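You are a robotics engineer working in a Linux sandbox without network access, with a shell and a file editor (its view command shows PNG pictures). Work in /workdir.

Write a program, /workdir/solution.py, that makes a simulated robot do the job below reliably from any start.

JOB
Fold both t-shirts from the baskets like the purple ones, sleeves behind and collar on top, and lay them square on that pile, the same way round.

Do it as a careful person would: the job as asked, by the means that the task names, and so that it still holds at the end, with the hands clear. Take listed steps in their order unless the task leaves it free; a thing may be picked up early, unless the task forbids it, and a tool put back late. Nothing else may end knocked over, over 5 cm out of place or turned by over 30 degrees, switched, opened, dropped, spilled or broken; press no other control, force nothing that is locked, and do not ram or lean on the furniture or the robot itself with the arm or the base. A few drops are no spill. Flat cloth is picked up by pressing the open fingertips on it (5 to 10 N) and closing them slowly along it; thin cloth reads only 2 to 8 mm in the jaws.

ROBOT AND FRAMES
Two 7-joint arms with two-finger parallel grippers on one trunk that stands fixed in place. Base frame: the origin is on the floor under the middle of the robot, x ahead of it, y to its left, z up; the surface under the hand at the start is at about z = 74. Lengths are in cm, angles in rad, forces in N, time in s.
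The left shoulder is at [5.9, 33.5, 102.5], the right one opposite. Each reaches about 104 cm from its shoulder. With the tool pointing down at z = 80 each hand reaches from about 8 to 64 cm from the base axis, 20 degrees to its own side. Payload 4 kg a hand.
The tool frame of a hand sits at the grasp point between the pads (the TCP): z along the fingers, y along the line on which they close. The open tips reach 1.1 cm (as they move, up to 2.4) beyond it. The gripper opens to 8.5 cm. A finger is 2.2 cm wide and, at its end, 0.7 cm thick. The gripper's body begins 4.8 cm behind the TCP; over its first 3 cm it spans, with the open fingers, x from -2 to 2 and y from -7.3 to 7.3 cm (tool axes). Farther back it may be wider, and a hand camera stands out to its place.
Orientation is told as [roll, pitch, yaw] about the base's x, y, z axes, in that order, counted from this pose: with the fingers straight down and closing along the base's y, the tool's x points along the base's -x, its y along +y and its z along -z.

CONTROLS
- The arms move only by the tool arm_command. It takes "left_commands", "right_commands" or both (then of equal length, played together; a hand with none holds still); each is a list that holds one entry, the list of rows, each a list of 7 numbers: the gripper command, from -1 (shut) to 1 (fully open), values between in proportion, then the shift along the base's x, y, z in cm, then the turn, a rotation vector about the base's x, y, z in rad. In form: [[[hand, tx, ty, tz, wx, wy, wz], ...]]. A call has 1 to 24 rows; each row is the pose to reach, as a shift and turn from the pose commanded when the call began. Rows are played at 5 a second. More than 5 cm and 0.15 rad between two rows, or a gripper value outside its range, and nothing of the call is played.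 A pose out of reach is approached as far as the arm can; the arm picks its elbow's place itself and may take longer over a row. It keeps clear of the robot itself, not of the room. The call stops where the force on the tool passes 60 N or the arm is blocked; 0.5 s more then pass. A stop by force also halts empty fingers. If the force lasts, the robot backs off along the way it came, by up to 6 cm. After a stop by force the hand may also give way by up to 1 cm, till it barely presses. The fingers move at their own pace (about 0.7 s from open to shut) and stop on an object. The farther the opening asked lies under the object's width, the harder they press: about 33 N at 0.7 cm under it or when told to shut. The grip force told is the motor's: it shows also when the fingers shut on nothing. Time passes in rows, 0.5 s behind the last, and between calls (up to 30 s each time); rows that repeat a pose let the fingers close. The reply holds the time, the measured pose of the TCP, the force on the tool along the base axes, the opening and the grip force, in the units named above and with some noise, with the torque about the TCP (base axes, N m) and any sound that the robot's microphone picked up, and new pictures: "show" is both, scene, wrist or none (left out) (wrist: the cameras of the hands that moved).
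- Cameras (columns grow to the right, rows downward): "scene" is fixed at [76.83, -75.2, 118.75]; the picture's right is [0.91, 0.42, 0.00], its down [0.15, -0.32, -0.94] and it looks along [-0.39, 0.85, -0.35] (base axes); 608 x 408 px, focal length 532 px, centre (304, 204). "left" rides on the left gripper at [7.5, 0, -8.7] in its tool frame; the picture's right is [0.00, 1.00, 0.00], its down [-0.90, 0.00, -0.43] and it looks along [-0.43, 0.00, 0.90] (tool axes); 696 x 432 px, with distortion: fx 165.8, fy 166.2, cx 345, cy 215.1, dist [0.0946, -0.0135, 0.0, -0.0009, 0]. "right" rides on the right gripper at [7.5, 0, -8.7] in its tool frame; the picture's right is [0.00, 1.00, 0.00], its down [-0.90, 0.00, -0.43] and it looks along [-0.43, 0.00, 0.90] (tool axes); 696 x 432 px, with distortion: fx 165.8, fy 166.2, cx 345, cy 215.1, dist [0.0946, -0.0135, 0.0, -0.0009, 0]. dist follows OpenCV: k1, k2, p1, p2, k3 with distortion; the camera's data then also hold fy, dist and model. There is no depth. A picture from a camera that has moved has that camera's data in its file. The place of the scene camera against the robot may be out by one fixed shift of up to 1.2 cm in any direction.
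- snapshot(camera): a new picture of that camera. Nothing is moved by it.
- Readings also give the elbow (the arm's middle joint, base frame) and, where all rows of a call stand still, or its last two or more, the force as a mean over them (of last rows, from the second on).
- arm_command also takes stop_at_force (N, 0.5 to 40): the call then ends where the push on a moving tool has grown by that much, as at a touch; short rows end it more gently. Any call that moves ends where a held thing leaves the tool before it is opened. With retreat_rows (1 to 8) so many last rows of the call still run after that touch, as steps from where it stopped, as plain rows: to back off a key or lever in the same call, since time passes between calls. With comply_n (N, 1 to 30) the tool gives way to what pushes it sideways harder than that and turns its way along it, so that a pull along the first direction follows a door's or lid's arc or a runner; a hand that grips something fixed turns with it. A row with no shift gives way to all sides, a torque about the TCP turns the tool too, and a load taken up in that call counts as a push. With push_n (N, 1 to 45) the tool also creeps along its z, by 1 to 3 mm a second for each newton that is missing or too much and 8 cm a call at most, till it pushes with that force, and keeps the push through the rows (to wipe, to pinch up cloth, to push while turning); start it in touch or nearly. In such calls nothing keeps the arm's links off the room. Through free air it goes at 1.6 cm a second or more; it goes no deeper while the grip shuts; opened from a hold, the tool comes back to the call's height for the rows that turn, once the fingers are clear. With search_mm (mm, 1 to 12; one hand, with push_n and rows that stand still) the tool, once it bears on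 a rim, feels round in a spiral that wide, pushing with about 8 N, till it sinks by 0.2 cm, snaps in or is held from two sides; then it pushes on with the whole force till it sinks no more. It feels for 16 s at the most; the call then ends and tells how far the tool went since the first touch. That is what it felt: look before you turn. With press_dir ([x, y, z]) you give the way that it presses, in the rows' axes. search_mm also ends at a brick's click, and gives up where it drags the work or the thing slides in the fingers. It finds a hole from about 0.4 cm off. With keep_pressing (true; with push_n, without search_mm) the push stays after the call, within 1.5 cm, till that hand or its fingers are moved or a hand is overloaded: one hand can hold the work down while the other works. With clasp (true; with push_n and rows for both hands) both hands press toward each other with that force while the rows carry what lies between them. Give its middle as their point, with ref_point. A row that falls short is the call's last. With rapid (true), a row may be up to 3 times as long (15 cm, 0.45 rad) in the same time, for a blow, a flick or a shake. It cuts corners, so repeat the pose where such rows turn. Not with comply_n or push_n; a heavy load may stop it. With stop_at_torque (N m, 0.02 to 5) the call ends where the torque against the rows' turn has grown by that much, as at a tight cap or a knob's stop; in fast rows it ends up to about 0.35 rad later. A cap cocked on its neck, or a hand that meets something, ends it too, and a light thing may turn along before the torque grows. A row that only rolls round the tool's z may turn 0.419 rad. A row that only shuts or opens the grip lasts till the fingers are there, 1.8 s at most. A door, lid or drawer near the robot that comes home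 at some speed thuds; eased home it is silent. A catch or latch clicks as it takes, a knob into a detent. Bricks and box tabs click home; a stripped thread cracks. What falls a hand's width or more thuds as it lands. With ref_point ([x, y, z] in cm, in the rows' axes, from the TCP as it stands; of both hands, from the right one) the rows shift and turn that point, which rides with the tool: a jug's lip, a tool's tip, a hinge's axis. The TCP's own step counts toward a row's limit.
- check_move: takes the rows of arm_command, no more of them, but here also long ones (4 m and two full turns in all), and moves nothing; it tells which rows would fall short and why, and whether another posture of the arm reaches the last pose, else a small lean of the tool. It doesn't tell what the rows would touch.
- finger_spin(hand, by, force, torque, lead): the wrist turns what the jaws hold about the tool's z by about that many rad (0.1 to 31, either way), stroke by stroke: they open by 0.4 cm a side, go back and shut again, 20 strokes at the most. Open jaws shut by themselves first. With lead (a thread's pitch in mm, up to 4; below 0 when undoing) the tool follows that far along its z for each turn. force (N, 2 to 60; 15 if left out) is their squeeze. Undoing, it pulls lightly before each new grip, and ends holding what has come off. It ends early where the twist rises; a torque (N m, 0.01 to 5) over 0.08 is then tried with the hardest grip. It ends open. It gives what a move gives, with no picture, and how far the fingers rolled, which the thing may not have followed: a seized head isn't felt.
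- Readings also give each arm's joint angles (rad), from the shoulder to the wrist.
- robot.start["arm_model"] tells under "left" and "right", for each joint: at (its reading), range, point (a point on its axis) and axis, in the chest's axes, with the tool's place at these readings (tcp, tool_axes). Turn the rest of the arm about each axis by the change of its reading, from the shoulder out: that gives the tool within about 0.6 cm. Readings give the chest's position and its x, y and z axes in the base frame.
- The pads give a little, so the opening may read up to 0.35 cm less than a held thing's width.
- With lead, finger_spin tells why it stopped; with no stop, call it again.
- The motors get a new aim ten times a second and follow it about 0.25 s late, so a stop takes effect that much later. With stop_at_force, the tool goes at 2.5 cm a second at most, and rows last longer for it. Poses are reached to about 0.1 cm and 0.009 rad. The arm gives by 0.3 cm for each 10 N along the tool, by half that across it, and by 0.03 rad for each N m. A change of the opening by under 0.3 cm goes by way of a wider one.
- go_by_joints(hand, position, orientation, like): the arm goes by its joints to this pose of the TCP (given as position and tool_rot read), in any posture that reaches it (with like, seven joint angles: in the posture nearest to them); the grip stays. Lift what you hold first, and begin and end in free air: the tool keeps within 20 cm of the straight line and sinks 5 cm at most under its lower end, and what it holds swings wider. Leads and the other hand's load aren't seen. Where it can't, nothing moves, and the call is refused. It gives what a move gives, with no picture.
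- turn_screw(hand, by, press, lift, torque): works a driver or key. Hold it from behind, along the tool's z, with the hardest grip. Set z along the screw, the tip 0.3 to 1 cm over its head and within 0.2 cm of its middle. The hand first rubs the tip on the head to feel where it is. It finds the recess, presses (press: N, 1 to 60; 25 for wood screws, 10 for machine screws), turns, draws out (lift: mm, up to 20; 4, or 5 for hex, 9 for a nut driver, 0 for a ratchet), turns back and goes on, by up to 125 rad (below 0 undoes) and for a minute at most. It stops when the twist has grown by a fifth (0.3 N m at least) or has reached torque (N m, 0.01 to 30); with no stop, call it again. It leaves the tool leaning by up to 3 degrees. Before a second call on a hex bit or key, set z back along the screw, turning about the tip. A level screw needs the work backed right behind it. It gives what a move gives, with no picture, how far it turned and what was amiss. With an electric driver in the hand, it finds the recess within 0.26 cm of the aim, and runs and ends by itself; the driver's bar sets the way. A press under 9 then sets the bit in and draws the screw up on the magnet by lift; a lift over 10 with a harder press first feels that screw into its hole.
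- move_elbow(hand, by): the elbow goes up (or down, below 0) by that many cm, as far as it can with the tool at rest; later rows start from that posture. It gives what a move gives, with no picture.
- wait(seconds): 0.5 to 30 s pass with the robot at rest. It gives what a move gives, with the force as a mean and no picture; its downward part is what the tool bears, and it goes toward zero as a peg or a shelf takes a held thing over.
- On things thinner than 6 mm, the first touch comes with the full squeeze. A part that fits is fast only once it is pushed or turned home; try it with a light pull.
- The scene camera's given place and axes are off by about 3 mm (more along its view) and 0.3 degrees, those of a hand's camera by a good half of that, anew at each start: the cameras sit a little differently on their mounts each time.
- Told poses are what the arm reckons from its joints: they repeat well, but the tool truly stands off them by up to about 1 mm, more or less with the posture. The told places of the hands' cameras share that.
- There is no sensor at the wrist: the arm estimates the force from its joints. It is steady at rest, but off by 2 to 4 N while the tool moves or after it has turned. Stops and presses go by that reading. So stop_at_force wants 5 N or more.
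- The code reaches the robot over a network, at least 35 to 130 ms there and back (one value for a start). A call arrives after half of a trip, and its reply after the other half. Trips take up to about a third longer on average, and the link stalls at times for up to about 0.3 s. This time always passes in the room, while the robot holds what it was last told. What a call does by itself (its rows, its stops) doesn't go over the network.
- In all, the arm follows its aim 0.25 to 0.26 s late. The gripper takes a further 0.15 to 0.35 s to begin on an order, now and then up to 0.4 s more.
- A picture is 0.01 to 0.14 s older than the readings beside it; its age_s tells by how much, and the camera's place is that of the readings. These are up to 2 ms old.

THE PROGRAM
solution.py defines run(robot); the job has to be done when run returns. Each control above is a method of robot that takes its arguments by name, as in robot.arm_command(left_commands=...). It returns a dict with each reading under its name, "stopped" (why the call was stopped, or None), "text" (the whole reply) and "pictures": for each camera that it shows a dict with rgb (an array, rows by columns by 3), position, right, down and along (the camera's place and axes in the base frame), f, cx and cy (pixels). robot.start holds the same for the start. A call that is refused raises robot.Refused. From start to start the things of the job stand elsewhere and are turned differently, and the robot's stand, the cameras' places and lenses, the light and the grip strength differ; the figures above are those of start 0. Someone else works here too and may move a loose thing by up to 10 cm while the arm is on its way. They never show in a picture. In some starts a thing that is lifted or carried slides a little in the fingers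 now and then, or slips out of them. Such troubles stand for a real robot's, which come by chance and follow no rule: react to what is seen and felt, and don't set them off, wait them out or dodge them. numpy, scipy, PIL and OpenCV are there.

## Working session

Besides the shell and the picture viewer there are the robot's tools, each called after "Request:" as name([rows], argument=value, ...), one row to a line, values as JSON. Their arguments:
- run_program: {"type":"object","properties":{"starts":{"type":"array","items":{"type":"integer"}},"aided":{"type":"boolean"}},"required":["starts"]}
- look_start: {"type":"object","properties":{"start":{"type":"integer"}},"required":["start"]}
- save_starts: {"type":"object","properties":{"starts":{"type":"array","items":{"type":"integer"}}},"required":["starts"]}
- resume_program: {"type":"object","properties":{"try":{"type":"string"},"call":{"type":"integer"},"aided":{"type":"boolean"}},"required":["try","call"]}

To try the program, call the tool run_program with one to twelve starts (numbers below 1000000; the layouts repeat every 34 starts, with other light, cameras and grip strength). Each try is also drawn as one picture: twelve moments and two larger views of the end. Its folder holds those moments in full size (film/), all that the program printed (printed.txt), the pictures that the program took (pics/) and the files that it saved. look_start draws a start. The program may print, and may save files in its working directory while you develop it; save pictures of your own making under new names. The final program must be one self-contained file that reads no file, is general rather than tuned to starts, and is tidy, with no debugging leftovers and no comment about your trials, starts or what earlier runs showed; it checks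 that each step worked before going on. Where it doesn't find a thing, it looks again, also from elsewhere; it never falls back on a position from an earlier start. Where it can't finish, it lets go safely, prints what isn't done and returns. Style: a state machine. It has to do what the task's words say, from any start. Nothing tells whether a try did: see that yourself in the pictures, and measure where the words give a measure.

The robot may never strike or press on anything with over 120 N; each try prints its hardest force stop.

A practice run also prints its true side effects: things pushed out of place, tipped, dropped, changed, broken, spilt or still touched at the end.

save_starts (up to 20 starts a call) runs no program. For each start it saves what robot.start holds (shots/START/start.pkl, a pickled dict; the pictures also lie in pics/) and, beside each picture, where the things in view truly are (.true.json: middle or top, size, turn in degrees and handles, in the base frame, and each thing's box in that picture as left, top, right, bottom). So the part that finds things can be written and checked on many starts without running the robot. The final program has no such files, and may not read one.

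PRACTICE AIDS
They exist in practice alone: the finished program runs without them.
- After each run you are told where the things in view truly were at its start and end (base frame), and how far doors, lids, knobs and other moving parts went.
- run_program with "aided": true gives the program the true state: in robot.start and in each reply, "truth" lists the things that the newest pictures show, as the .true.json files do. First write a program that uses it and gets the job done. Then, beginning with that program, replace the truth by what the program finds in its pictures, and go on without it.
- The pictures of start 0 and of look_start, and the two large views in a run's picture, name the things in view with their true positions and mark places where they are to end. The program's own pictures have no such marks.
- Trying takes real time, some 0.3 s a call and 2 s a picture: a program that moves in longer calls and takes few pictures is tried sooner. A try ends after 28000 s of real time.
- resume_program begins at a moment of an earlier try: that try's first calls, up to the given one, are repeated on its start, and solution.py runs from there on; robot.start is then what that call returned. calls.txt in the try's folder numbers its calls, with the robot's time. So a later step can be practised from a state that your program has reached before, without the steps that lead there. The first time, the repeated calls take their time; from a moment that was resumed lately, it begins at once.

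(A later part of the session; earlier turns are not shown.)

Request:
run_program(starts=[408,410,412,415,416,417,420,426,431,435,438,439], aided=true)

```text
start 408: the program ran to its end; ended at 445 s after 203 calls; force stops 0; side effects: club pile was pushed out of place; picture: runs/015_start408/film.png
truly, at the start (base frame, cm): yellow t-shirt middle [53.0, 54.7, 77.0], its own corners (two of the hem, then the upper outer ends) [[51.2, 55.4, 74.5], [54.7, 49.6, 74.5], [56.9, 46.0, 74.9], [46.3, 61.9, 74.5]], the middle of its top edge [53.1, 43.2, 74.5], 24% lying open; orange t-shirt middle [62.5, -17.4, 77.0], its own corners (two of the hem, then the upper outer ends) [[64.0, -18.5, 74.5], [62.1, -12.0, 74.5], [60.9, -8.0, 74.9], [67.1, -26.0, 74.5]], the middle of its top edge [65.3, -6.2, 74.5], 24% lying open; cream basket middle [53.7, 53.1, 76.0], turned -90.0 degrees; folded purple t-shirt middle [84.5, 49.5, 77.1], turned -89.0 degrees; folded purple t-shirt middle [85.5, 49.9, 75.0], turned -91.0 degrees
truly, at the end (base frame, cm): yellow t-shirt middle [55.5, 14.3, 75.5], its own corners (two of the hem, then the upper outer ends) [[44.5, 20.3, 75.7], [48.6, 7.6, 76.9], [50.2, 8.9, 75.2], [54.4, 20.0, 76.1]], the middle of its top edge [44.1, 14.9, 74.2], 29% lying open; orange t-shirt middle [54.6, -24.3, 76.9], its own corners (two of the hem, then the upper outer ends) [[56.3, -25.1, 74.5], [52.9, -19.2, 74.5], [50.8, -15.6, 74.9], [61.2, -31.7, 74.5]], the middle of its top edge [54.6, -12.9, 74.5], 24% lying open; folded purple t-shirt middle [87.5, 45.7, 77.1], turned -96.0 degrees; folded purple t-shirt middle [88.5, 44.6, 75.0], turned -99.0 degrees; cream basket middle [53.7, 53.1, 76.0], turned -89.0 degrees
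truly, parts that move: pink kit box inner wall turns from 90 (shut) to 0 (open) degrees: 0 at the start, 0 to 0 on the way, 0 at the end; pink kit box wall top turns from 90 (shut) to 0 (open) degrees: -0 at the start, -0 to -0 on the way, -0 at the end; pink kit box right front ear turns from 90 (shut) to 0 (open) degrees: -0 at the start, -0 to -0 on the way, -0 at the end; pink kit box right side turns from 90 (shut) to 0 (open) degrees: -0 at the start, -0 to -0 on the way, -0 at the end; pink kit box front wall turns from 90 (shut) to 0 (open) degrees: -0 at the start, -0 to -0 on the way, -0 at the end

start 410: the program ran to its end; ended at 335 s after 142 calls; force stops 0; side effects: none; picture: runs/015_start410/film.png
truly, at the start (base frame, cm): yellow t-shirt middle [59.7, 35.8, 77.0], its own corners (two of the hem, then the upper outer ends) [[58.1, 36.9, 74.5], [60.4, 30.5, 74.5], [61.9, 26.5, 74.9], [54.5, 44.2, 74.5]], the middle of its top edge [57.7, 24.5, 74.5], 24% lying open; orange t-shirt middle [61.1, -39.0, 77.0], its own corners (two of the hem, then the upper outer ends) [[62.9, -39.5, 74.5], [58.7, -34.2, 74.5], [56.1, -30.9, 74.9], [68.6, -45.3, 74.5]], the middle of its top edge [59.4, -27.6, 74.5], 24% lying open; cream basket middle [60.1, 34.1, 76.0], turned -101.0 degrees
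truly, at the end (base frame, cm): yellow t-shirt middle [63.1, -6.3, 75.6], its own corners (two of the hem, then the upper outer ends) [[58.9, -2.7, 74.4], [48.0, -21.3, 74.6], [78.1, -16.7, 74.8], [47.6, 9.5, 74.5]], the middle of its top edge [70.2, 6.9, 74.2], 45% lying open; orange t-shirt middle [59.7, -45.5, 77.0], its own corners (two of the hem, then the upper outer ends) [[61.4, -46.2, 74.5], [58.0, -40.4, 74.5], [55.8, -36.8, 74.9], [66.3, -52.7, 74.5]], the middle of its top edge [59.6, -34.0, 74.5], 24% lying open; grey basket middle [58.9, -43.9, 76.0], turned -90.0 degrees; cream basket middle [60.1, 34.1, 76.0], turned -100.0 degrees
truly, parts that move: pink kit box inner wall turns from 90 (shut) to 0 (open) degrees: 0 at the start, 0 to 0 on the way, 0 at the end; pink kit box wall top turns from 90 (shut) to 0 (open) degrees: -0 at the start, -0 to -0 on the way, -0 at the end; pink kit box front wall turns from 90 (shut) to 0 (open) degrees: -0 at the start, -0 to -0 on the way, -0 at the end; pink kit box right front ear turns from 90 (shut) to 0 (open) degrees: -0 at the start, -0 to -0 on the way, -0 at the end; pink kit box left front ear turns from 90 (shut) to 0 (open) degrees: -0 at the start, -0 to -0 on the way, -0 at the end

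start 412: the program ran to its end; ended at 65 s after 40 calls; force stops 0; side effects: none; picture: runs/015_start412/film.png
truly, at the start (base frame, cm): yellow t-shirt middle [39.0, 36.3, 77.0], its own corners (two of the hem, then the upper outer ends) [[37.4, 37.2, 74.5], [40.2, 31.1, 74.5], [42.1, 27.3, 74.9], [33.1, 44.1, 74.5]], the middle of its top edge [38.0, 24.8, 74.5], 24% lying open; orange t-shirt middle [50.0, -33.1, 77.0], its own corners (two of the hem, then the upper outer ends) [[51.6, -34.2, 74.5], [49.4, -27.8, 74.5], [48.1, -23.8, 74.9], [55.0, -41.5, 74.5]], the middle of its top edge [52.3, -21.8, 74.5], 23% lying open; cream basket middle [39.6, 34.6, 76.0], turned -95.0 degrees; folded purple t-shirt middle [69.5, 34.5, 77.1], turned -89.0 degrees; folded purple t-shirt middle [70.5, 34.9, 75.0], turned -91.0 degrees; grey basket middle [49.6, -31.3, 76.0], turned -102.0 degrees
truly, at the end (base frame, cm): yellow t-shirt middle [39.0, 36.3, 77.0], its own corners (two of the hem, then the upper outer ends) [[37.4, 37.2, 74.5], [40.2, 31.1, 74.5], [42.1, 27.3, 74.9], [33.1, 44.1, 74.5]], the middle of its top edge [38.0, 24.8, 74.5], 24% lying open; orange t-shirt middle [40.6, -43.4, 76.9], its own corners (two of the hem, then the upper outer ends) [[42.3, -44.1, 74.5], [38.8, -38.3, 74.5], [36.7, -34.6, 74.9], [47.2, -50.6, 74.5]], the middle of its top edge [40.5, -31.8, 74.5], 24% lying open; cream basket middle [39.6, 34.6, 76.0], turned -95.0 degrees; grey basket middle [39.8, -41.8, 76.0], turned -90.0 degrees; pink kit box inner wall middle [41.2, -63.1, 74.1], turned to 0.0 degrees (shut 90.0, open 0.0); pink kit box wall top middle [41.2, -65.9, 74.1], turned to -0.0 degrees (shut 90.0, open 0.0); pink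 kit box right front ear middle [31.0, -68.7, 74.1], turned to -0.0 degrees (shut 90.0, open 0.0); folded purple t-shirt middle [69.5, 34.5, 77.1], turned -89.0 degrees; pink kit box front wall middle [41.2, -68.8, 74.1], turned to -0.0 degrees (shut 90.0, open 0.0); folded purple t-shirt middle [70.5, 34.9, 75.0], turned -91.0 degrees; pink kit box left front ear middle [51.4, -68.7, 74.1], turned to -0.0 degrees (shut 90.0, open 0.0)
truly, parts that move: pink kit box inner wall turns from 90 (shut) to 0 (open) degrees: 0 at the start, 0 to 0 on the way, 0 at the end; pink kit box wall top turns from 90 (shut) to 0 (open) degrees: -0 at the start, -0 to -0 on the way, -0 at the end; pink kit box front wall turns from 90 (shut) to 0 (open) degrees: -0 at the start, -0 to -0 on the way, -0 at the end; pink kit box right front ear turns from 90 (shut) to 0 (open) degrees: -0 at the start, -0 to -0 on the way, -0 at the end; pink kit box left front ear turns from 90 (shut) to 0 (open) degrees: -0 at the start, -0 to -0 on the way, -0 at the end

start 415: the program ran to its end; ended at 288 s after 123 calls; force stops 0; side effects: none; picture: runs/015_start415/film.png
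truly, at the start (base frame, cm): yellow t-shirt middle [38.1, 72.6, 77.0], its own corners (two of the hem, then the upper outer ends) [[36.3, 73.3, 74.5], [39.8, 67.5, 74.5], [42.0, 63.9, 74.9], [31.4, 79.8, 74.5]], the middle of its top edge [38.2, 61.1, 74.5], 24% lying open; orange t-shirt middle [36.6, 5.3, 77.0], its own corners (two of the hem, then the upper outer ends) [[38.3, 4.6, 74.5], [34.7, 10.3, 74.5], [32.4, 13.9, 74.9], [43.4, -1.7, 74.5]], the middle of its top edge [36.0, 16.8, 74.5], 24% lying open; grey basket middle [35.8, 6.9, 76.0], turned -88.0 degrees
truly, at the end (base frame, cm): yellow t-shirt middle [42.2, 33.3, 75.0], its own corners (two of the hem, then the upper outer ends) [[34.8, 46.7, 74.2], [42.4, 44.8, 75.7], [28.5, 14.0, 75.2], [62.5, 41.4, 74.9]], the middle of its top edge [50.7, 19.5, 74.3], 64% lying open; orange t-shirt middle [34.6, -6.6, 77.0], its own corners (two of the hem, then the upper outer ends) [[36.3, -7.4, 74.5], [32.9, -1.5, 74.5], [30.7, 2.1, 74.9], [41.2, -13.9, 74.5]], the middle of its top edge [34.5, 4.9, 74.5], 24% lying open; grey basket middle [33.8, -5.0, 76.0], turned -90.0 degrees; cream basket middle [38.8, 71.0, 76.0], turned -90.0 degrees
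truly, parts that move: pink kit box inner wall turns from 90 (shut) to 0 (open) degrees: 0 at the start, 0 to 0 on the way, 0 at the end; pink kit box wall top turns from 90 (shut) to 0 (open) degrees: -0 at the start, -0 to -0 on the way, -0 at the end; pink kit box front wall turns from 90 (shut) to 0 (open) degrees: -0 at the start, -0 to -0 on the way, -0 at the end; pink kit box right front ear turns from 90 (shut) to 0 (open) degrees: -0 at the start, -0 to -0 on the way, -0 at the end; pink kit box left front ear turns from 90 (shut) to 0 (open) degrees: -0 at the start, -0 to -0 on the way, -0 at the end; pink kit box right side turns from 90 (shut) to 0 (open) degrees: -0 at the start, -0 to -0 on the way, -0 at the end; pink kit box back wall turns from 90 (shut) to 0 (open) degrees: -0 at the start, -0 to -0 on the way, -0 at the end; pink kit box left side turns from 90 (shut) to 0 (open) degrees: -0 at the start, -0 to -0 on the way, -0 at the end

start 416: the program ran to its end; ended at 354 s after 142 calls; force stops 0; side effects: none; picture: runs/015_start416/film.png
truly, at the start (base frame, cm): yellow t-shirt middle [59.6, 65.7, 77.0], its own corners (two of the hem, then the upper outer ends) [[57.8, 66.4, 74.5], [61.2, 60.6, 74.5], [63.3, 56.9, 74.9], [53.0, 73.0, 74.5]], the middle of its top edge [59.6, 54.2, 74.5], 24% lying open; orange t-shirt middle [72.2, -6.8, 77.0], its own corners (two of the hem, then the upper outer ends) [[74.0, -7.6, 74.5], [70.8, -1.7, 74.5], [68.8, 2.1, 74.9], [78.6, -14.3, 74.5]], the middle of its top edge [72.6, 4.7, 74.5], 24% lying open; cream basket middle [60.3, 64.0, 76.0], turned -90.0 degrees; grey basket middle [71.6, -5.2, 76.0], turned -92.0 degrees
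truly, at the end (base frame, cm): yellow t-shirt middle [68.7, 28.1, 74.6], its own corners (two of the hem, then the upper outer ends) [[87.2, 39.7, 76.6], [88.1, 12.4, 75.3], [55.0, 5.5, 74.2], [57.2, 44.4, 75.2]], the middle of its top edge [49.8, 30.5, 74.9], 87% lying open; orange t-shirt middle [60.5, -14.0, 77.0], its own corners (two of the hem, then the upper outer ends) [[62.3, -14.8, 74.5], [58.8, -9.0, 74.5], [56.7, -5.3, 74.9], [67.1, -21.3, 74.5]], the middle of its top edge [60.4, -2.5, 74.5], 24% lying open; grey basket middle [59.8, -12.4, 76.0], turned -90.0 degrees; cream basket middle [60.3, 64.0, 76.0], turned -90.0 degrees
truly, parts that move: pink kit box inner wall turns from 90 (shut) to 0 (open) degrees: 0 at the start, 0 to 0 on the way, 0 at the end; pink kit box wall top turns from 90 (shut) to 0 (open) degrees: -0 at the start, -0 to -0 on the way, -0 at the end; pink kit box front wall turns from 90 (shut) to 0 (open) degrees: -0 at the start, -0 to -0 on the way, -0 at the end; pink kit box right front ear turns from 90 (shut) to 0 (open) degrees: -0 at the start, -0 to -0 on the way, -0 at the end; pink kit box left front ear turns from 90 (shut) to 0 (open) degrees: -0 at the start, -0 to -0 on the way, -0 at the end; pink kit box right side turns from 90 (shut) to 0 (open) degrees: -0 at the start, -0 to -0 on the way, -0 at the end; pink kit box right back ear turns from 90 (shut) to 0 (open) degrees: 0 at the start, 0 to 0 on the way, 0 at the end

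start 417: the program ran to its end; ended at 309 s after 137 calls; force stops 0; side effects: none; picture: runs/015_start417/film.png
truly, at the start (base frame, cm): yellow t-shirt middle [58.3, 34.6, 77.0], its own corners (two of the hem, then the upper outer ends) [[56.5, 35.4, 74.5], [59.9, 29.5, 74.5], [62.1, 25.9, 74.9], [51.7, 41.9, 74.5]], the middle of its top edge [58.3, 23.1, 74.5], 24% lying open; orange t-shirt middle [69.0, -36.3, 77.0], its own corners (two of the hem, then the upper outer ends) [[70.1, -37.9, 74.5], [70.2, -31.1, 74.5], [70.2, -26.9, 74.9], [70.9, -45.9, 74.5]], the middle of its top edge [74.9, -26.4, 74.5], 24% lying open; cream basket middle [59.0, 33.0, 76.0], turned -90.0 degrees; grey basket middle [69.2, -34.5, 76.0], turned -121.0 degrees
truly, at the end (base frame, cm): yellow t-shirt middle [51.5, -6.5, 75.0], its own corners (two of the hem, then the upper outer ends) [[40.7, 16.8, 74.5], [64.3, 7.1, 74.3], [56.1, -27.2, 74.2], [62.2, -3.6, 74.2]], the middle of its top edge [50.6, -23.9, 74.2], 49% lying open; orange t-shirt middle [55.6, -44.2, 76.9], its own corners (two of the hem, then the upper outer ends) [[57.3, -45.0, 74.5], [53.7, -39.2, 74.5], [51.6, -35.5, 74.9], [62.1, -51.5, 74.5]], the middle of its top edge [55.4, -32.7, 74.5], 24% lying open; grey basket middle [54.7, -42.6, 76.0], turned -90.0 degrees; cream basket middle [59.0, 33.0, 76.0], turned -90.0 degrees
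truly, parts that move: pink kit box inner wall turns from 90 (shut) to 0 (open) degrees: 0 at the start, 0 to 0 on the way, 0 at the end; pink kit box wall top turns from 90 (shut) to 0 (open) degrees: -0 at the start, -0 to -0 on the way, -0 at the end

start 420: the program ran to its end; ended at 78 s after 49 calls; force stops 0; side effects: club yellow is still touched; picture: runs/015_start420/film.png
truly, at the start (base frame, cm): yellow t-shirt middle [43.7, 53.3, 77.0], its own corners (two of the hem, then the upper outer ends) [[42.1, 54.3, 74.5], [44.7, 48.0, 74.5], [46.3, 44.1, 74.9], [38.2, 61.4, 74.5]], the middle of its top edge [42.2, 41.9, 74.5], 24% lying open; orange t-shirt middle [50.7, -20.2, 77.0], its own corners (two of the hem, then the upper outer ends) [[52.5, -20.9, 74.5], [48.9, -15.2, 74.5], [46.6, -11.6, 74.9], [57.5, -27.3, 74.5]], the middle of its top edge [50.4, -8.7, 74.5], 24% lying open; cream basket middle [44.2, 51.6, 76.0], turned -98.0 degrees; grey basket middle [49.9, -18.6, 76.0], turned -89.0 degrees
truly, at the end (base frame, cm): yellow t-shirt middle [71.4, 2.2, 108.8], its own corners (two of the hem, then the upper outer ends) [[69.8, 9.7, 104.5], [76.4, -0.9, 88.5], [71.5, -2.1, 87.4], [71.9, 3.5, 129.0]], the middle of its top edge [65.3, 3.7, 108.0], 11% lying open; orange t-shirt middle [44.7, -27.2, 77.0], its own corners (two of the hem, then the upper outer ends) [[46.5, -28.0, 74.5], [43.0, -22.2, 74.5], [40.9, -18.5, 74.9], [51.3, -34.5, 74.5]], the middle of its top edge [44.7, -15.7, 74.5], 24% lying open; pink kit box right front ear middle [36.1, -53.7, 74.1], turned to -0.0 degrees (shut 90.0, open 0.0); pink kit box inner wall middle [46.2, -48.1, 74.1], turned to 0.0 degrees (shut 90.0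, open 0.0); pink kit box wall top middle [46.2, -50.9, 74.1], turned to -0.0 degrees (shut 90.0, open 0.0); pink kit box front wall middle [46.2, -53.7, 74.1], turned to -0.0 degrees (shut 90.0, open 0.0); pink kit box right side middle [36.1, -64.4, 74.1], turned to -0.0 degrees (shut 90.0, open 0.0); grey basket middle [44.0, -25.6, 76.0], turned -90.0 degrees; pink kit box middle [46.2, -64.4, 74.1], turned -180.0 degrees; pink kit box left front ear middle [56.4, -53.7, 74.1], turned to -0.0 degrees (shut 90.0, open 0.0); pink kit box left side middle [56.4, -64.4, 74.1], turned to -0.0 degrees (shut 90.0, open 0.0)
truly, parts that move: pink kit box inner wall turns from 90 (shut) to 0 (open) degrees: 0 at the start, 0 to 0 on the way, 0 at the end; pink kit box wall top turns from 90 (shut) to 0 (open) degrees: -0 at the start, -0 to -0 on the way, -0 at the end; pink kit box front wall turns from 90 (shut) to 0 (open) degrees: -0 at the start, -0 to -0 on the way, -0 at the end; pink kit box right front ear turns from 90 (shut) to 0 (open) degrees: -0 at the start, -0 to -0 on the way, -0 at the end; pink kit box left front ear turns from 90 (shut) to 0 (open) degrees: -0 at the start, -0 to -0 on the way, -0 at the end; pink kit box right side turns from 90 (shut) to 0 (open) degrees: -0 at the start, -0 to -0 on the way, -0 at the end; pink kit box left side turns from 90 (shut) to 0 (open) degrees: -0 at the start, -0 to -0 on the way, -0 at the end

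start 426: the program ran to its end; ended at 338 s after 142 calls; force stops 0; side effects: club basket was pushed out of place; picture: runs/015_start426/film.png
truly, at the start (base frame, cm): yellow t-shirt middle [64.7, 53.4, 77.0], its own corners (two of the hem, then the upper outer ends) [[63.0, 54.3, 74.5], [66.0, 48.2, 74.5], [67.9, 44.4, 74.9], [58.6, 61.1, 74.5]], the middle of its top edge [63.9, 41.9, 74.5], 24% lying open; orange t-shirt middle [86.4, -27.3, 77.0], its own corners (two of the hem, then the upper outer ends) [[88.2, -27.9, 74.5], [84.5, -22.3, 74.5], [82.2, -18.7, 74.9], [93.3, -34.2, 74.5]], the middle of its top edge [85.8, -15.8, 74.5], 24% lying open; cream basket middle [65.3, 51.7, 76.0], turned -94.0 degrees
truly, at the end (base frame, cm): yellow t-shirt middle [71.3, 18.2, 74.9], its own corners (two of the hem, then the upper outer ends) [[88.0, -1.8, 74.2], [57.6, -1.8, 75.2], [55.1, 32.2, 74.8], [85.5, 26.0, 74.1]], the middle of its top edge [69.2, 33.9, 74.2], 75% lying open; orange t-shirt middle [65.6, -26.9, 76.9], its own corners (two of the hem, then the upper outer ends) [[67.4, -27.7, 74.5], [63.9, -21.9, 74.5], [61.7, -18.2, 75.0], [72.2, -34.2, 74.5]], the middle of its top edge [65.5, -15.4, 74.5], 24% lying open; grey basket middle [64.8, -25.4, 76.0], turned -90.0 degrees; cream basket middle [65.3, 51.7, 76.0], turned -94.0 degrees
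truly, parts that move: pink kit box inner wall turns from 90 (shut) to 0 (open) degrees: 0 at the start, 0 to 0 on the way, 0 at the end; pink kit box left front ear turns from 90 (shut) to 0 (open) degrees: -0 at the start, -0 to -0 on the way, -0 at the end; pink kit box wall top turns from 90 (shut) to 0 (open) degrees: -0 at the start, -0 to -0 on the way, -0 at the end; pink kit box front wall turns from 90 (shut) to 0 (open) degrees: -0 at the start, -0 to -0 on the way, -0 at the end; pink kit box right front ear turns from 90 (shut) to 0 (open) degrees: -0 at the start, -0 to -0 on the way, -0 at the end; pink kit box right side turns from 90 (shut) to 0 (open) degrees: -0 at the start, -0 to -0 on the way, -0 at the end

start 431: the program ran to its end; ended at 98 s after 73 calls; force stops 0; side effects: none; picture: runs/015_start431/film.png
truly, at the start (base frame, cm): yellow t-shirt middle [37.7, 37.8, 77.0], its own corners (two of the hem, then the upper outer ends) [[35.9, 38.5, 74.5], [39.8, 32.9, 74.5], [42.2, 29.5, 74.9], [30.6, 44.6, 74.5]], the middle of its top edge [38.6, 26.4, 74.5], 24% lying open; orange t-shirt middle [42.2, -33.8, 77.0], its own corners (two of the hem, then the upper outer ends) [[43.9, -34.7, 74.5], [40.9, -28.6, 74.5], [39.0, -24.8, 74.9], [48.2, -41.6, 74.5]], the middle of its top edge [43.0, -22.4, 74.5], 24% lying open; cream basket middle [38.6, 36.3, 76.0], turned -86.0 degrees; folded purple t-shirt middle [69.5, 34.6, 77.1], turned -89.0 degrees; folded purple t-shirt middle [70.5, 35.0, 75.0], turned -91.0 degrees
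truly, at the end (base frame, cm): yellow t-shirt middle [37.5, 37.7, 77.0], its own corners (two of the hem, then the upper outer ends) [[35.7, 38.3, 74.5], [39.6, 32.8, 74.5], [42.1, 29.3, 74.9], [30.3, 44.3, 74.5]], the middle of its top edge [38.6, 26.2, 74.5], 24% lying open; orange t-shirt middle [39.8, -41.8, 76.9], its own corners (two of the hem, then the upper outer ends) [[41.5, -42.6, 74.5], [38.0, -36.8, 74.5], [35.9, -33.1, 74.9], [46.3, -49.1, 74.5]], the middle of its top edge [39.6, -30.3, 74.5], 24% lying open; cream basket middle [38.4, 36.1, 76.0], turned -85.0 degrees; grey basket middle [39.0, -40.2, 76.0], turned -90.0 degrees; pink kit box inner wall middle [41.2, -63.1, 74.1], turned to 0.0 degrees (shut 90.0, open 0.0); pink kit box wall top middle [41.2, -65.9, 74.1], turned to -0.0 degrees (shut 90.0, open 0.0); pink kit box right front ear middle [31.1, -68.7, 74.1], turned to -0.0 degrees (shut 90.0, open 0.0); pink kit box front wall middle [41.2, -68.7, 74.1], turned to -0.0 degrees (shut 90.0, open 0.0)
truly, parts that move: pink kit box inner wall turns from 90 (shut) to 0 (open) degrees: 0 at the start, 0 to 0 on the way, 0 at the end; pink kit box wall top turns from 90 (shut) to 0 (open) degrees: -0 at the start, -0 to -0 on the way, -0 at the end; pink kit box front wall turns from 90 (shut) to 0 (open) degrees: -0 at the start, -0 to -0 on the way, -0 at the end; pink kit box right front ear turns from 90 (shut) to 0 (open) degrees: -0 at the start, -0 to -0 on the way, -0 at the end; pink kit box left front ear turns from 90 (shut) to 0 (open) degrees: -0 at the start, -0 to -0 on the way, -0 at the end

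start 435: the program ran to its end; ended at 336 s after 139 calls; force stops 0; side effects: none; picture: runs/015_start435/film.png
truly, at the start (base frame, cm): yellow t-shirt middle [60.2, 35.9, 77.0], its own corners (two of the hem, then the upper outer ends) [[58.6, 37.0, 74.5], [60.7, 30.6, 74.5], [62.0, 26.5, 74.9], [55.3, 44.4, 74.5]], the middle of its top edge [57.7, 24.6, 74.5], 24% lying open; orange t-shirt middle [81.7, -40.6, 77.0], its own corners (two of the hem, then the upper outer ends) [[82.9, -42.2, 74.5], [82.7, -35.4, 74.5], [82.6, -31.2, 74.9], [84.0, -50.2, 74.5]], the middle of its top edge [87.2, -30.5, 74.5], 24% lying open; cream basket middle [60.5, 34.1, 76.0], turned -102.0 degrees
truly, at the end (base frame, cm): yellow t-shirt middle [69.7, -4.3, 74.4], its own corners (two of the hem, then the upper outer ends) [[88.0, 11.3, 76.3], [86.3, -19.8, 75.8], [57.5, -27.2, 74.8], [59.2, 17.9, 75.5]], the middle of its top edge [49.8, -3.7, 74.2], 90% lying open; orange t-shirt middle [59.8, -45.3, 76.9], its own corners (two of the hem, then the upper outer ends) [[61.5, -46.0, 74.5], [58.1, -40.2, 74.5], [55.9, -36.5, 74.9], [66.3, -52.5, 74.5]], the middle of its top edge [59.7, -33.8, 74.5], 24% lying open; grey basket middle [59.0, -43.6, 76.0], turned -90.0 degrees; cream basket middle [60.5, 34.1, 76.0], turned -102.0 degrees
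truly, parts that move: pink kit box inner wall turns from 90 (shut) to 0 (open) degrees: 0 at the start, 0 to 0 on the way, 0 at the end; pink kit box wall top turns from 90 (shut) to 0 (open) degrees: -0 at the start, -0 to -0 on the way, -0 at the end; pink kit box front wall turns from 90 (shut) to 0 (open) degrees: -0 at the start, -0 to -0 on the way, -0 at the end; pink kit box right front ear turns from 90 (shut) to 0 (open) degrees: -0 at the start, -0 to -0 on the way, -0 at the end; pink kit box left front ear turns from 90 (shut) to 0 (open) degrees: -0 at the start, -0 to -0 on the way, -0 at the end

start 438: the program ran to its end; ended at 281 s after 117 calls; force stops 1, the hardest at 60 N; side effects: none; picture: runs/015_start438/film.png
truly, at the start (base frame, cm): yellow t-shirt middle [36.0, 80.0, 77.0], its own corners (two of the hem, then the upper outer ends) [[34.1, 80.5, 74.5], [38.4, 75.3, 74.5], [41.1, 72.0, 74.9], [28.3, 86.2, 74.5]], the middle of its top edge [37.8, 68.7, 74.5], 24% lying open; orange t-shirt middle [41.0, 8.4, 77.0], its own corners (two of the hem, then the upper outer ends) [[42.7, 7.6, 74.5], [39.3, 13.4, 74.5], [37.1, 17.0, 74.9], [47.6, 1.1, 74.5]], the middle of its top edge [40.9, 19.8, 74.5], 24% lying open; grey basket middle [40.2, 9.9, 76.0], turned -90.0 degrees; pink kit box inner wall middle [36.2, -18.1, 74.1], turned to 0.0 degrees (shut 90.0, open 0.0); pink kit box wall top middle [36.2, -20.9, 74.1], turned to -0.0 degrees (shut 90.0, open 0.0); pink kit box front wall middle [36.2, -23.7, 74.1], turned to -0.0 degrees (shut 90.0, open 0.0); pink kit box left front ear middle [46.4, -23.7, 74.1], turned to -0.0 degrees (shut 90.0, open 0.0); pink kit box right front ear middle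 [26.1, -23.7, 74.1], turned to -0.0 degrees (shut 90.0, open 0.0); cream basket middle [36.9, 78.6, 76.0], turned -81.0 degrees; bead pot middle [54.2, -24.0, 74.8], turned -90.0 degrees
truly, at the end (base frame, cm): yellow t-shirt middle [39.1, 36.4, 74.9], its own corners (two of the hem, then the upper outer ends) [[30.4, 62.7, 75.7], [51.9, 50.2, 74.2], [49.0, 16.7, 75.0], [45.6, 36.9, 74.1]], the middle of its top edge [32.0, 18.8, 74.5], 59% lying open; orange t-shirt middle [34.7, 0.2, 77.0], its own corners (two of the hem, then the upper outer ends) [[36.4, -0.6, 74.5], [33.0, 5.3, 74.5], [30.8, 8.9, 74.9], [41.3, -7.1, 74.5]], the middle of its top edge [34.6, 11.7, 74.5], 24% lying open; grey basket middle [33.9, 1.8, 76.0], turned -90.0 degrees; cream basket middle [37.1, 78.9, 76.0], turned -81.0 degrees
truly, parts that move: pink kit box inner wall turns from 90 (shut) to 0 (open) degrees: 0 at the start, 0 to 0 on the way, 0 at the end; pink kit box wall top turns from 90 (shut) to 0 (open) degrees: -0 at the start, -0 to -0 on the way, -0 at the end; pink kit box front wall turns from 90 (shut) to 0 (open) degrees: -0 at the start, -0 to -0 on the way, -0 at the end; pink kit box left front ear turns from 90 (shut) to 0 (open) degrees: -0 at the start, -0 to -0 on the way, -0 at the end; pink kit box right front ear turns from 90 (shut) to 0 (open) degrees: -0 at the start, -0 to -0 on the way, -0 at the end; pink kit box back wall turns from 90 (shut) to 0 (open) degrees: -0 at the start, -0 to -0 on the way, -0 at the end; pink kit box right back ear turns from 90 (shut) to 0 (open) degrees: 0 at the start, 0 to 0 on the way, 0 at the end; pink kit box lid turns from 90 (shut) to 0 (open) degrees: 0 at the start, 0 to 0 on the way, 0 at the end

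start 439: the program ran to its end; ended at 61 s after 39 calls; force stops 0; side effects: none; picture: runs/015_start439/film.png
truly, at the start (base frame, cm): yellow t-shirt middle [39.1, 36.6, 77.0], its own corners (two of the hem, then the upper outer ends) [[37.3, 37.3, 74.5], [41.1, 31.7, 74.5], [43.5, 28.2, 74.9], [32.1, 43.5, 74.5]], the middle of its top edge [39.9, 25.1, 74.5], 24% lying open; orange t-shirt middle [44.7, -40.3, 77.0], its own corners (two of the hem, then the upper outer ends) [[46.3, -41.4, 74.5], [44.0, -35.1, 74.5], [42.6, -31.1, 74.9], [49.8, -48.8, 74.5]], the middle of its top edge [46.8, -29.0, 74.5], 24% lying open; cream basket middle [40.0, 35.1, 76.0], turned -86.0 degrees; folded purple t-shirt middle [69.5, 34.6, 77.1], turned -89.0 degrees; folded purple t-shirt middle [70.5, 35.0, 75.0], turned -91.0 degrees; grey basket middle [44.3, -38.6, 76.0], turned -101.0 degrees
truly, at the end (base frame, cm): yellow t-shirt middle [39.1, 36.6, 77.0], its own corners (two of the hem, then the upper outer ends) [[37.3, 37.3, 74.5], [41.1, 31.7, 74.5], [43.5, 28.2, 74.9], [32.1, 43.5, 74.5]], the middle of its top edge [39.9, 25.1, 74.5], 24% lying open; orange t-shirt middle [40.2, -43.1, 76.9], its own corners (two of the hem, then the upper outer ends) [[41.9, -43.9, 74.5], [38.5, -38.0, 74.5], [36.3, -34.4, 74.9], [46.8, -50.4, 74.5]], the middle of its top edge [40.1, -31.6, 74.5], 24% lying open; grey basket middle [39.4, -41.5, 76.0], turned -90.0 degrees; cream basket middle [40.0, 35.1, 76.0], turned -86.0 degrees
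truly, parts that move: pink kit box inner wall turns from 90 (shut) to 0 (open) degrees: 0 at the start, 0 to 0 on the way, 0 at the end; pink kit box wall top turns from 90 (shut) to 0 (open) degrees: -0 at the start, -0 to -0 on the way, -0 at the end; pink kit box left front ear turns from 90 (shut) to 0 (open) degrees: -0 at the start, -0 to -0 on the way, -0 at the end; pink kit box front wall turns from 90 (shut) to 0 (open) degrees: -0 at the start, -0 to -0 on the way, -0 at the end; pink kit box right front ear turns from 90 (shut) to 0 (open) degrees: -0 at the start, -0 to -0 on the way, -0 at the end
```

```bash
cd /workdir; ls; wc -l src/*.py dev/*.py; ls runs | tail -20
```

```text
dev
pics
runs
shots
solution.py
src
start0
view
    91 src/p0_head.py
   294 src/p1_vision.py
   253 src/p2_arms.py
   571 src/p3_job.py
    97 dev/base.py
    33 dev/cam.py
   154 dev/core.py
    26 dev/devhook.py
     8 dev/e1.py
    11 dev/e2.py
    11 dev/e3.py
    21 dev/e4.py
    10 dev/e5.py
   139 dev/e6.py
    18 dev/e7.py
    31 dev/e8.py
    77 dev/e9.py
    58 dev/exp.py
    30 dev/hook.py
     1 dev/lay.py
    19 dev/lib.py
    97 dev/mock.py
    11 dev/mont.py
    16 dev/montage.py
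    12 dev/stages.py
    14 dev/t1.py
    12 dev/t2.py
     7 dev/t3.py
    13 dev/t4.py
    11 dev/tr.py
    18 dev/v1.py
    19 dev/v2.py
     9 dev/v3.py
    10 dev/v4.py
    10 dev/v5.py
    12 dev/v6.py
     9 dev/v7.py
    20 dev/v8.py
  2253 total
014_start378
014_start381
014_start382
014_start383
014_start391
014_start392
014_start401
014_start404
015_start408
015_start410
015_start412
015_start415
015_start416
015_start417
015_start420
015_start426
015_start431
015_start435
015_start438
015_start439
```

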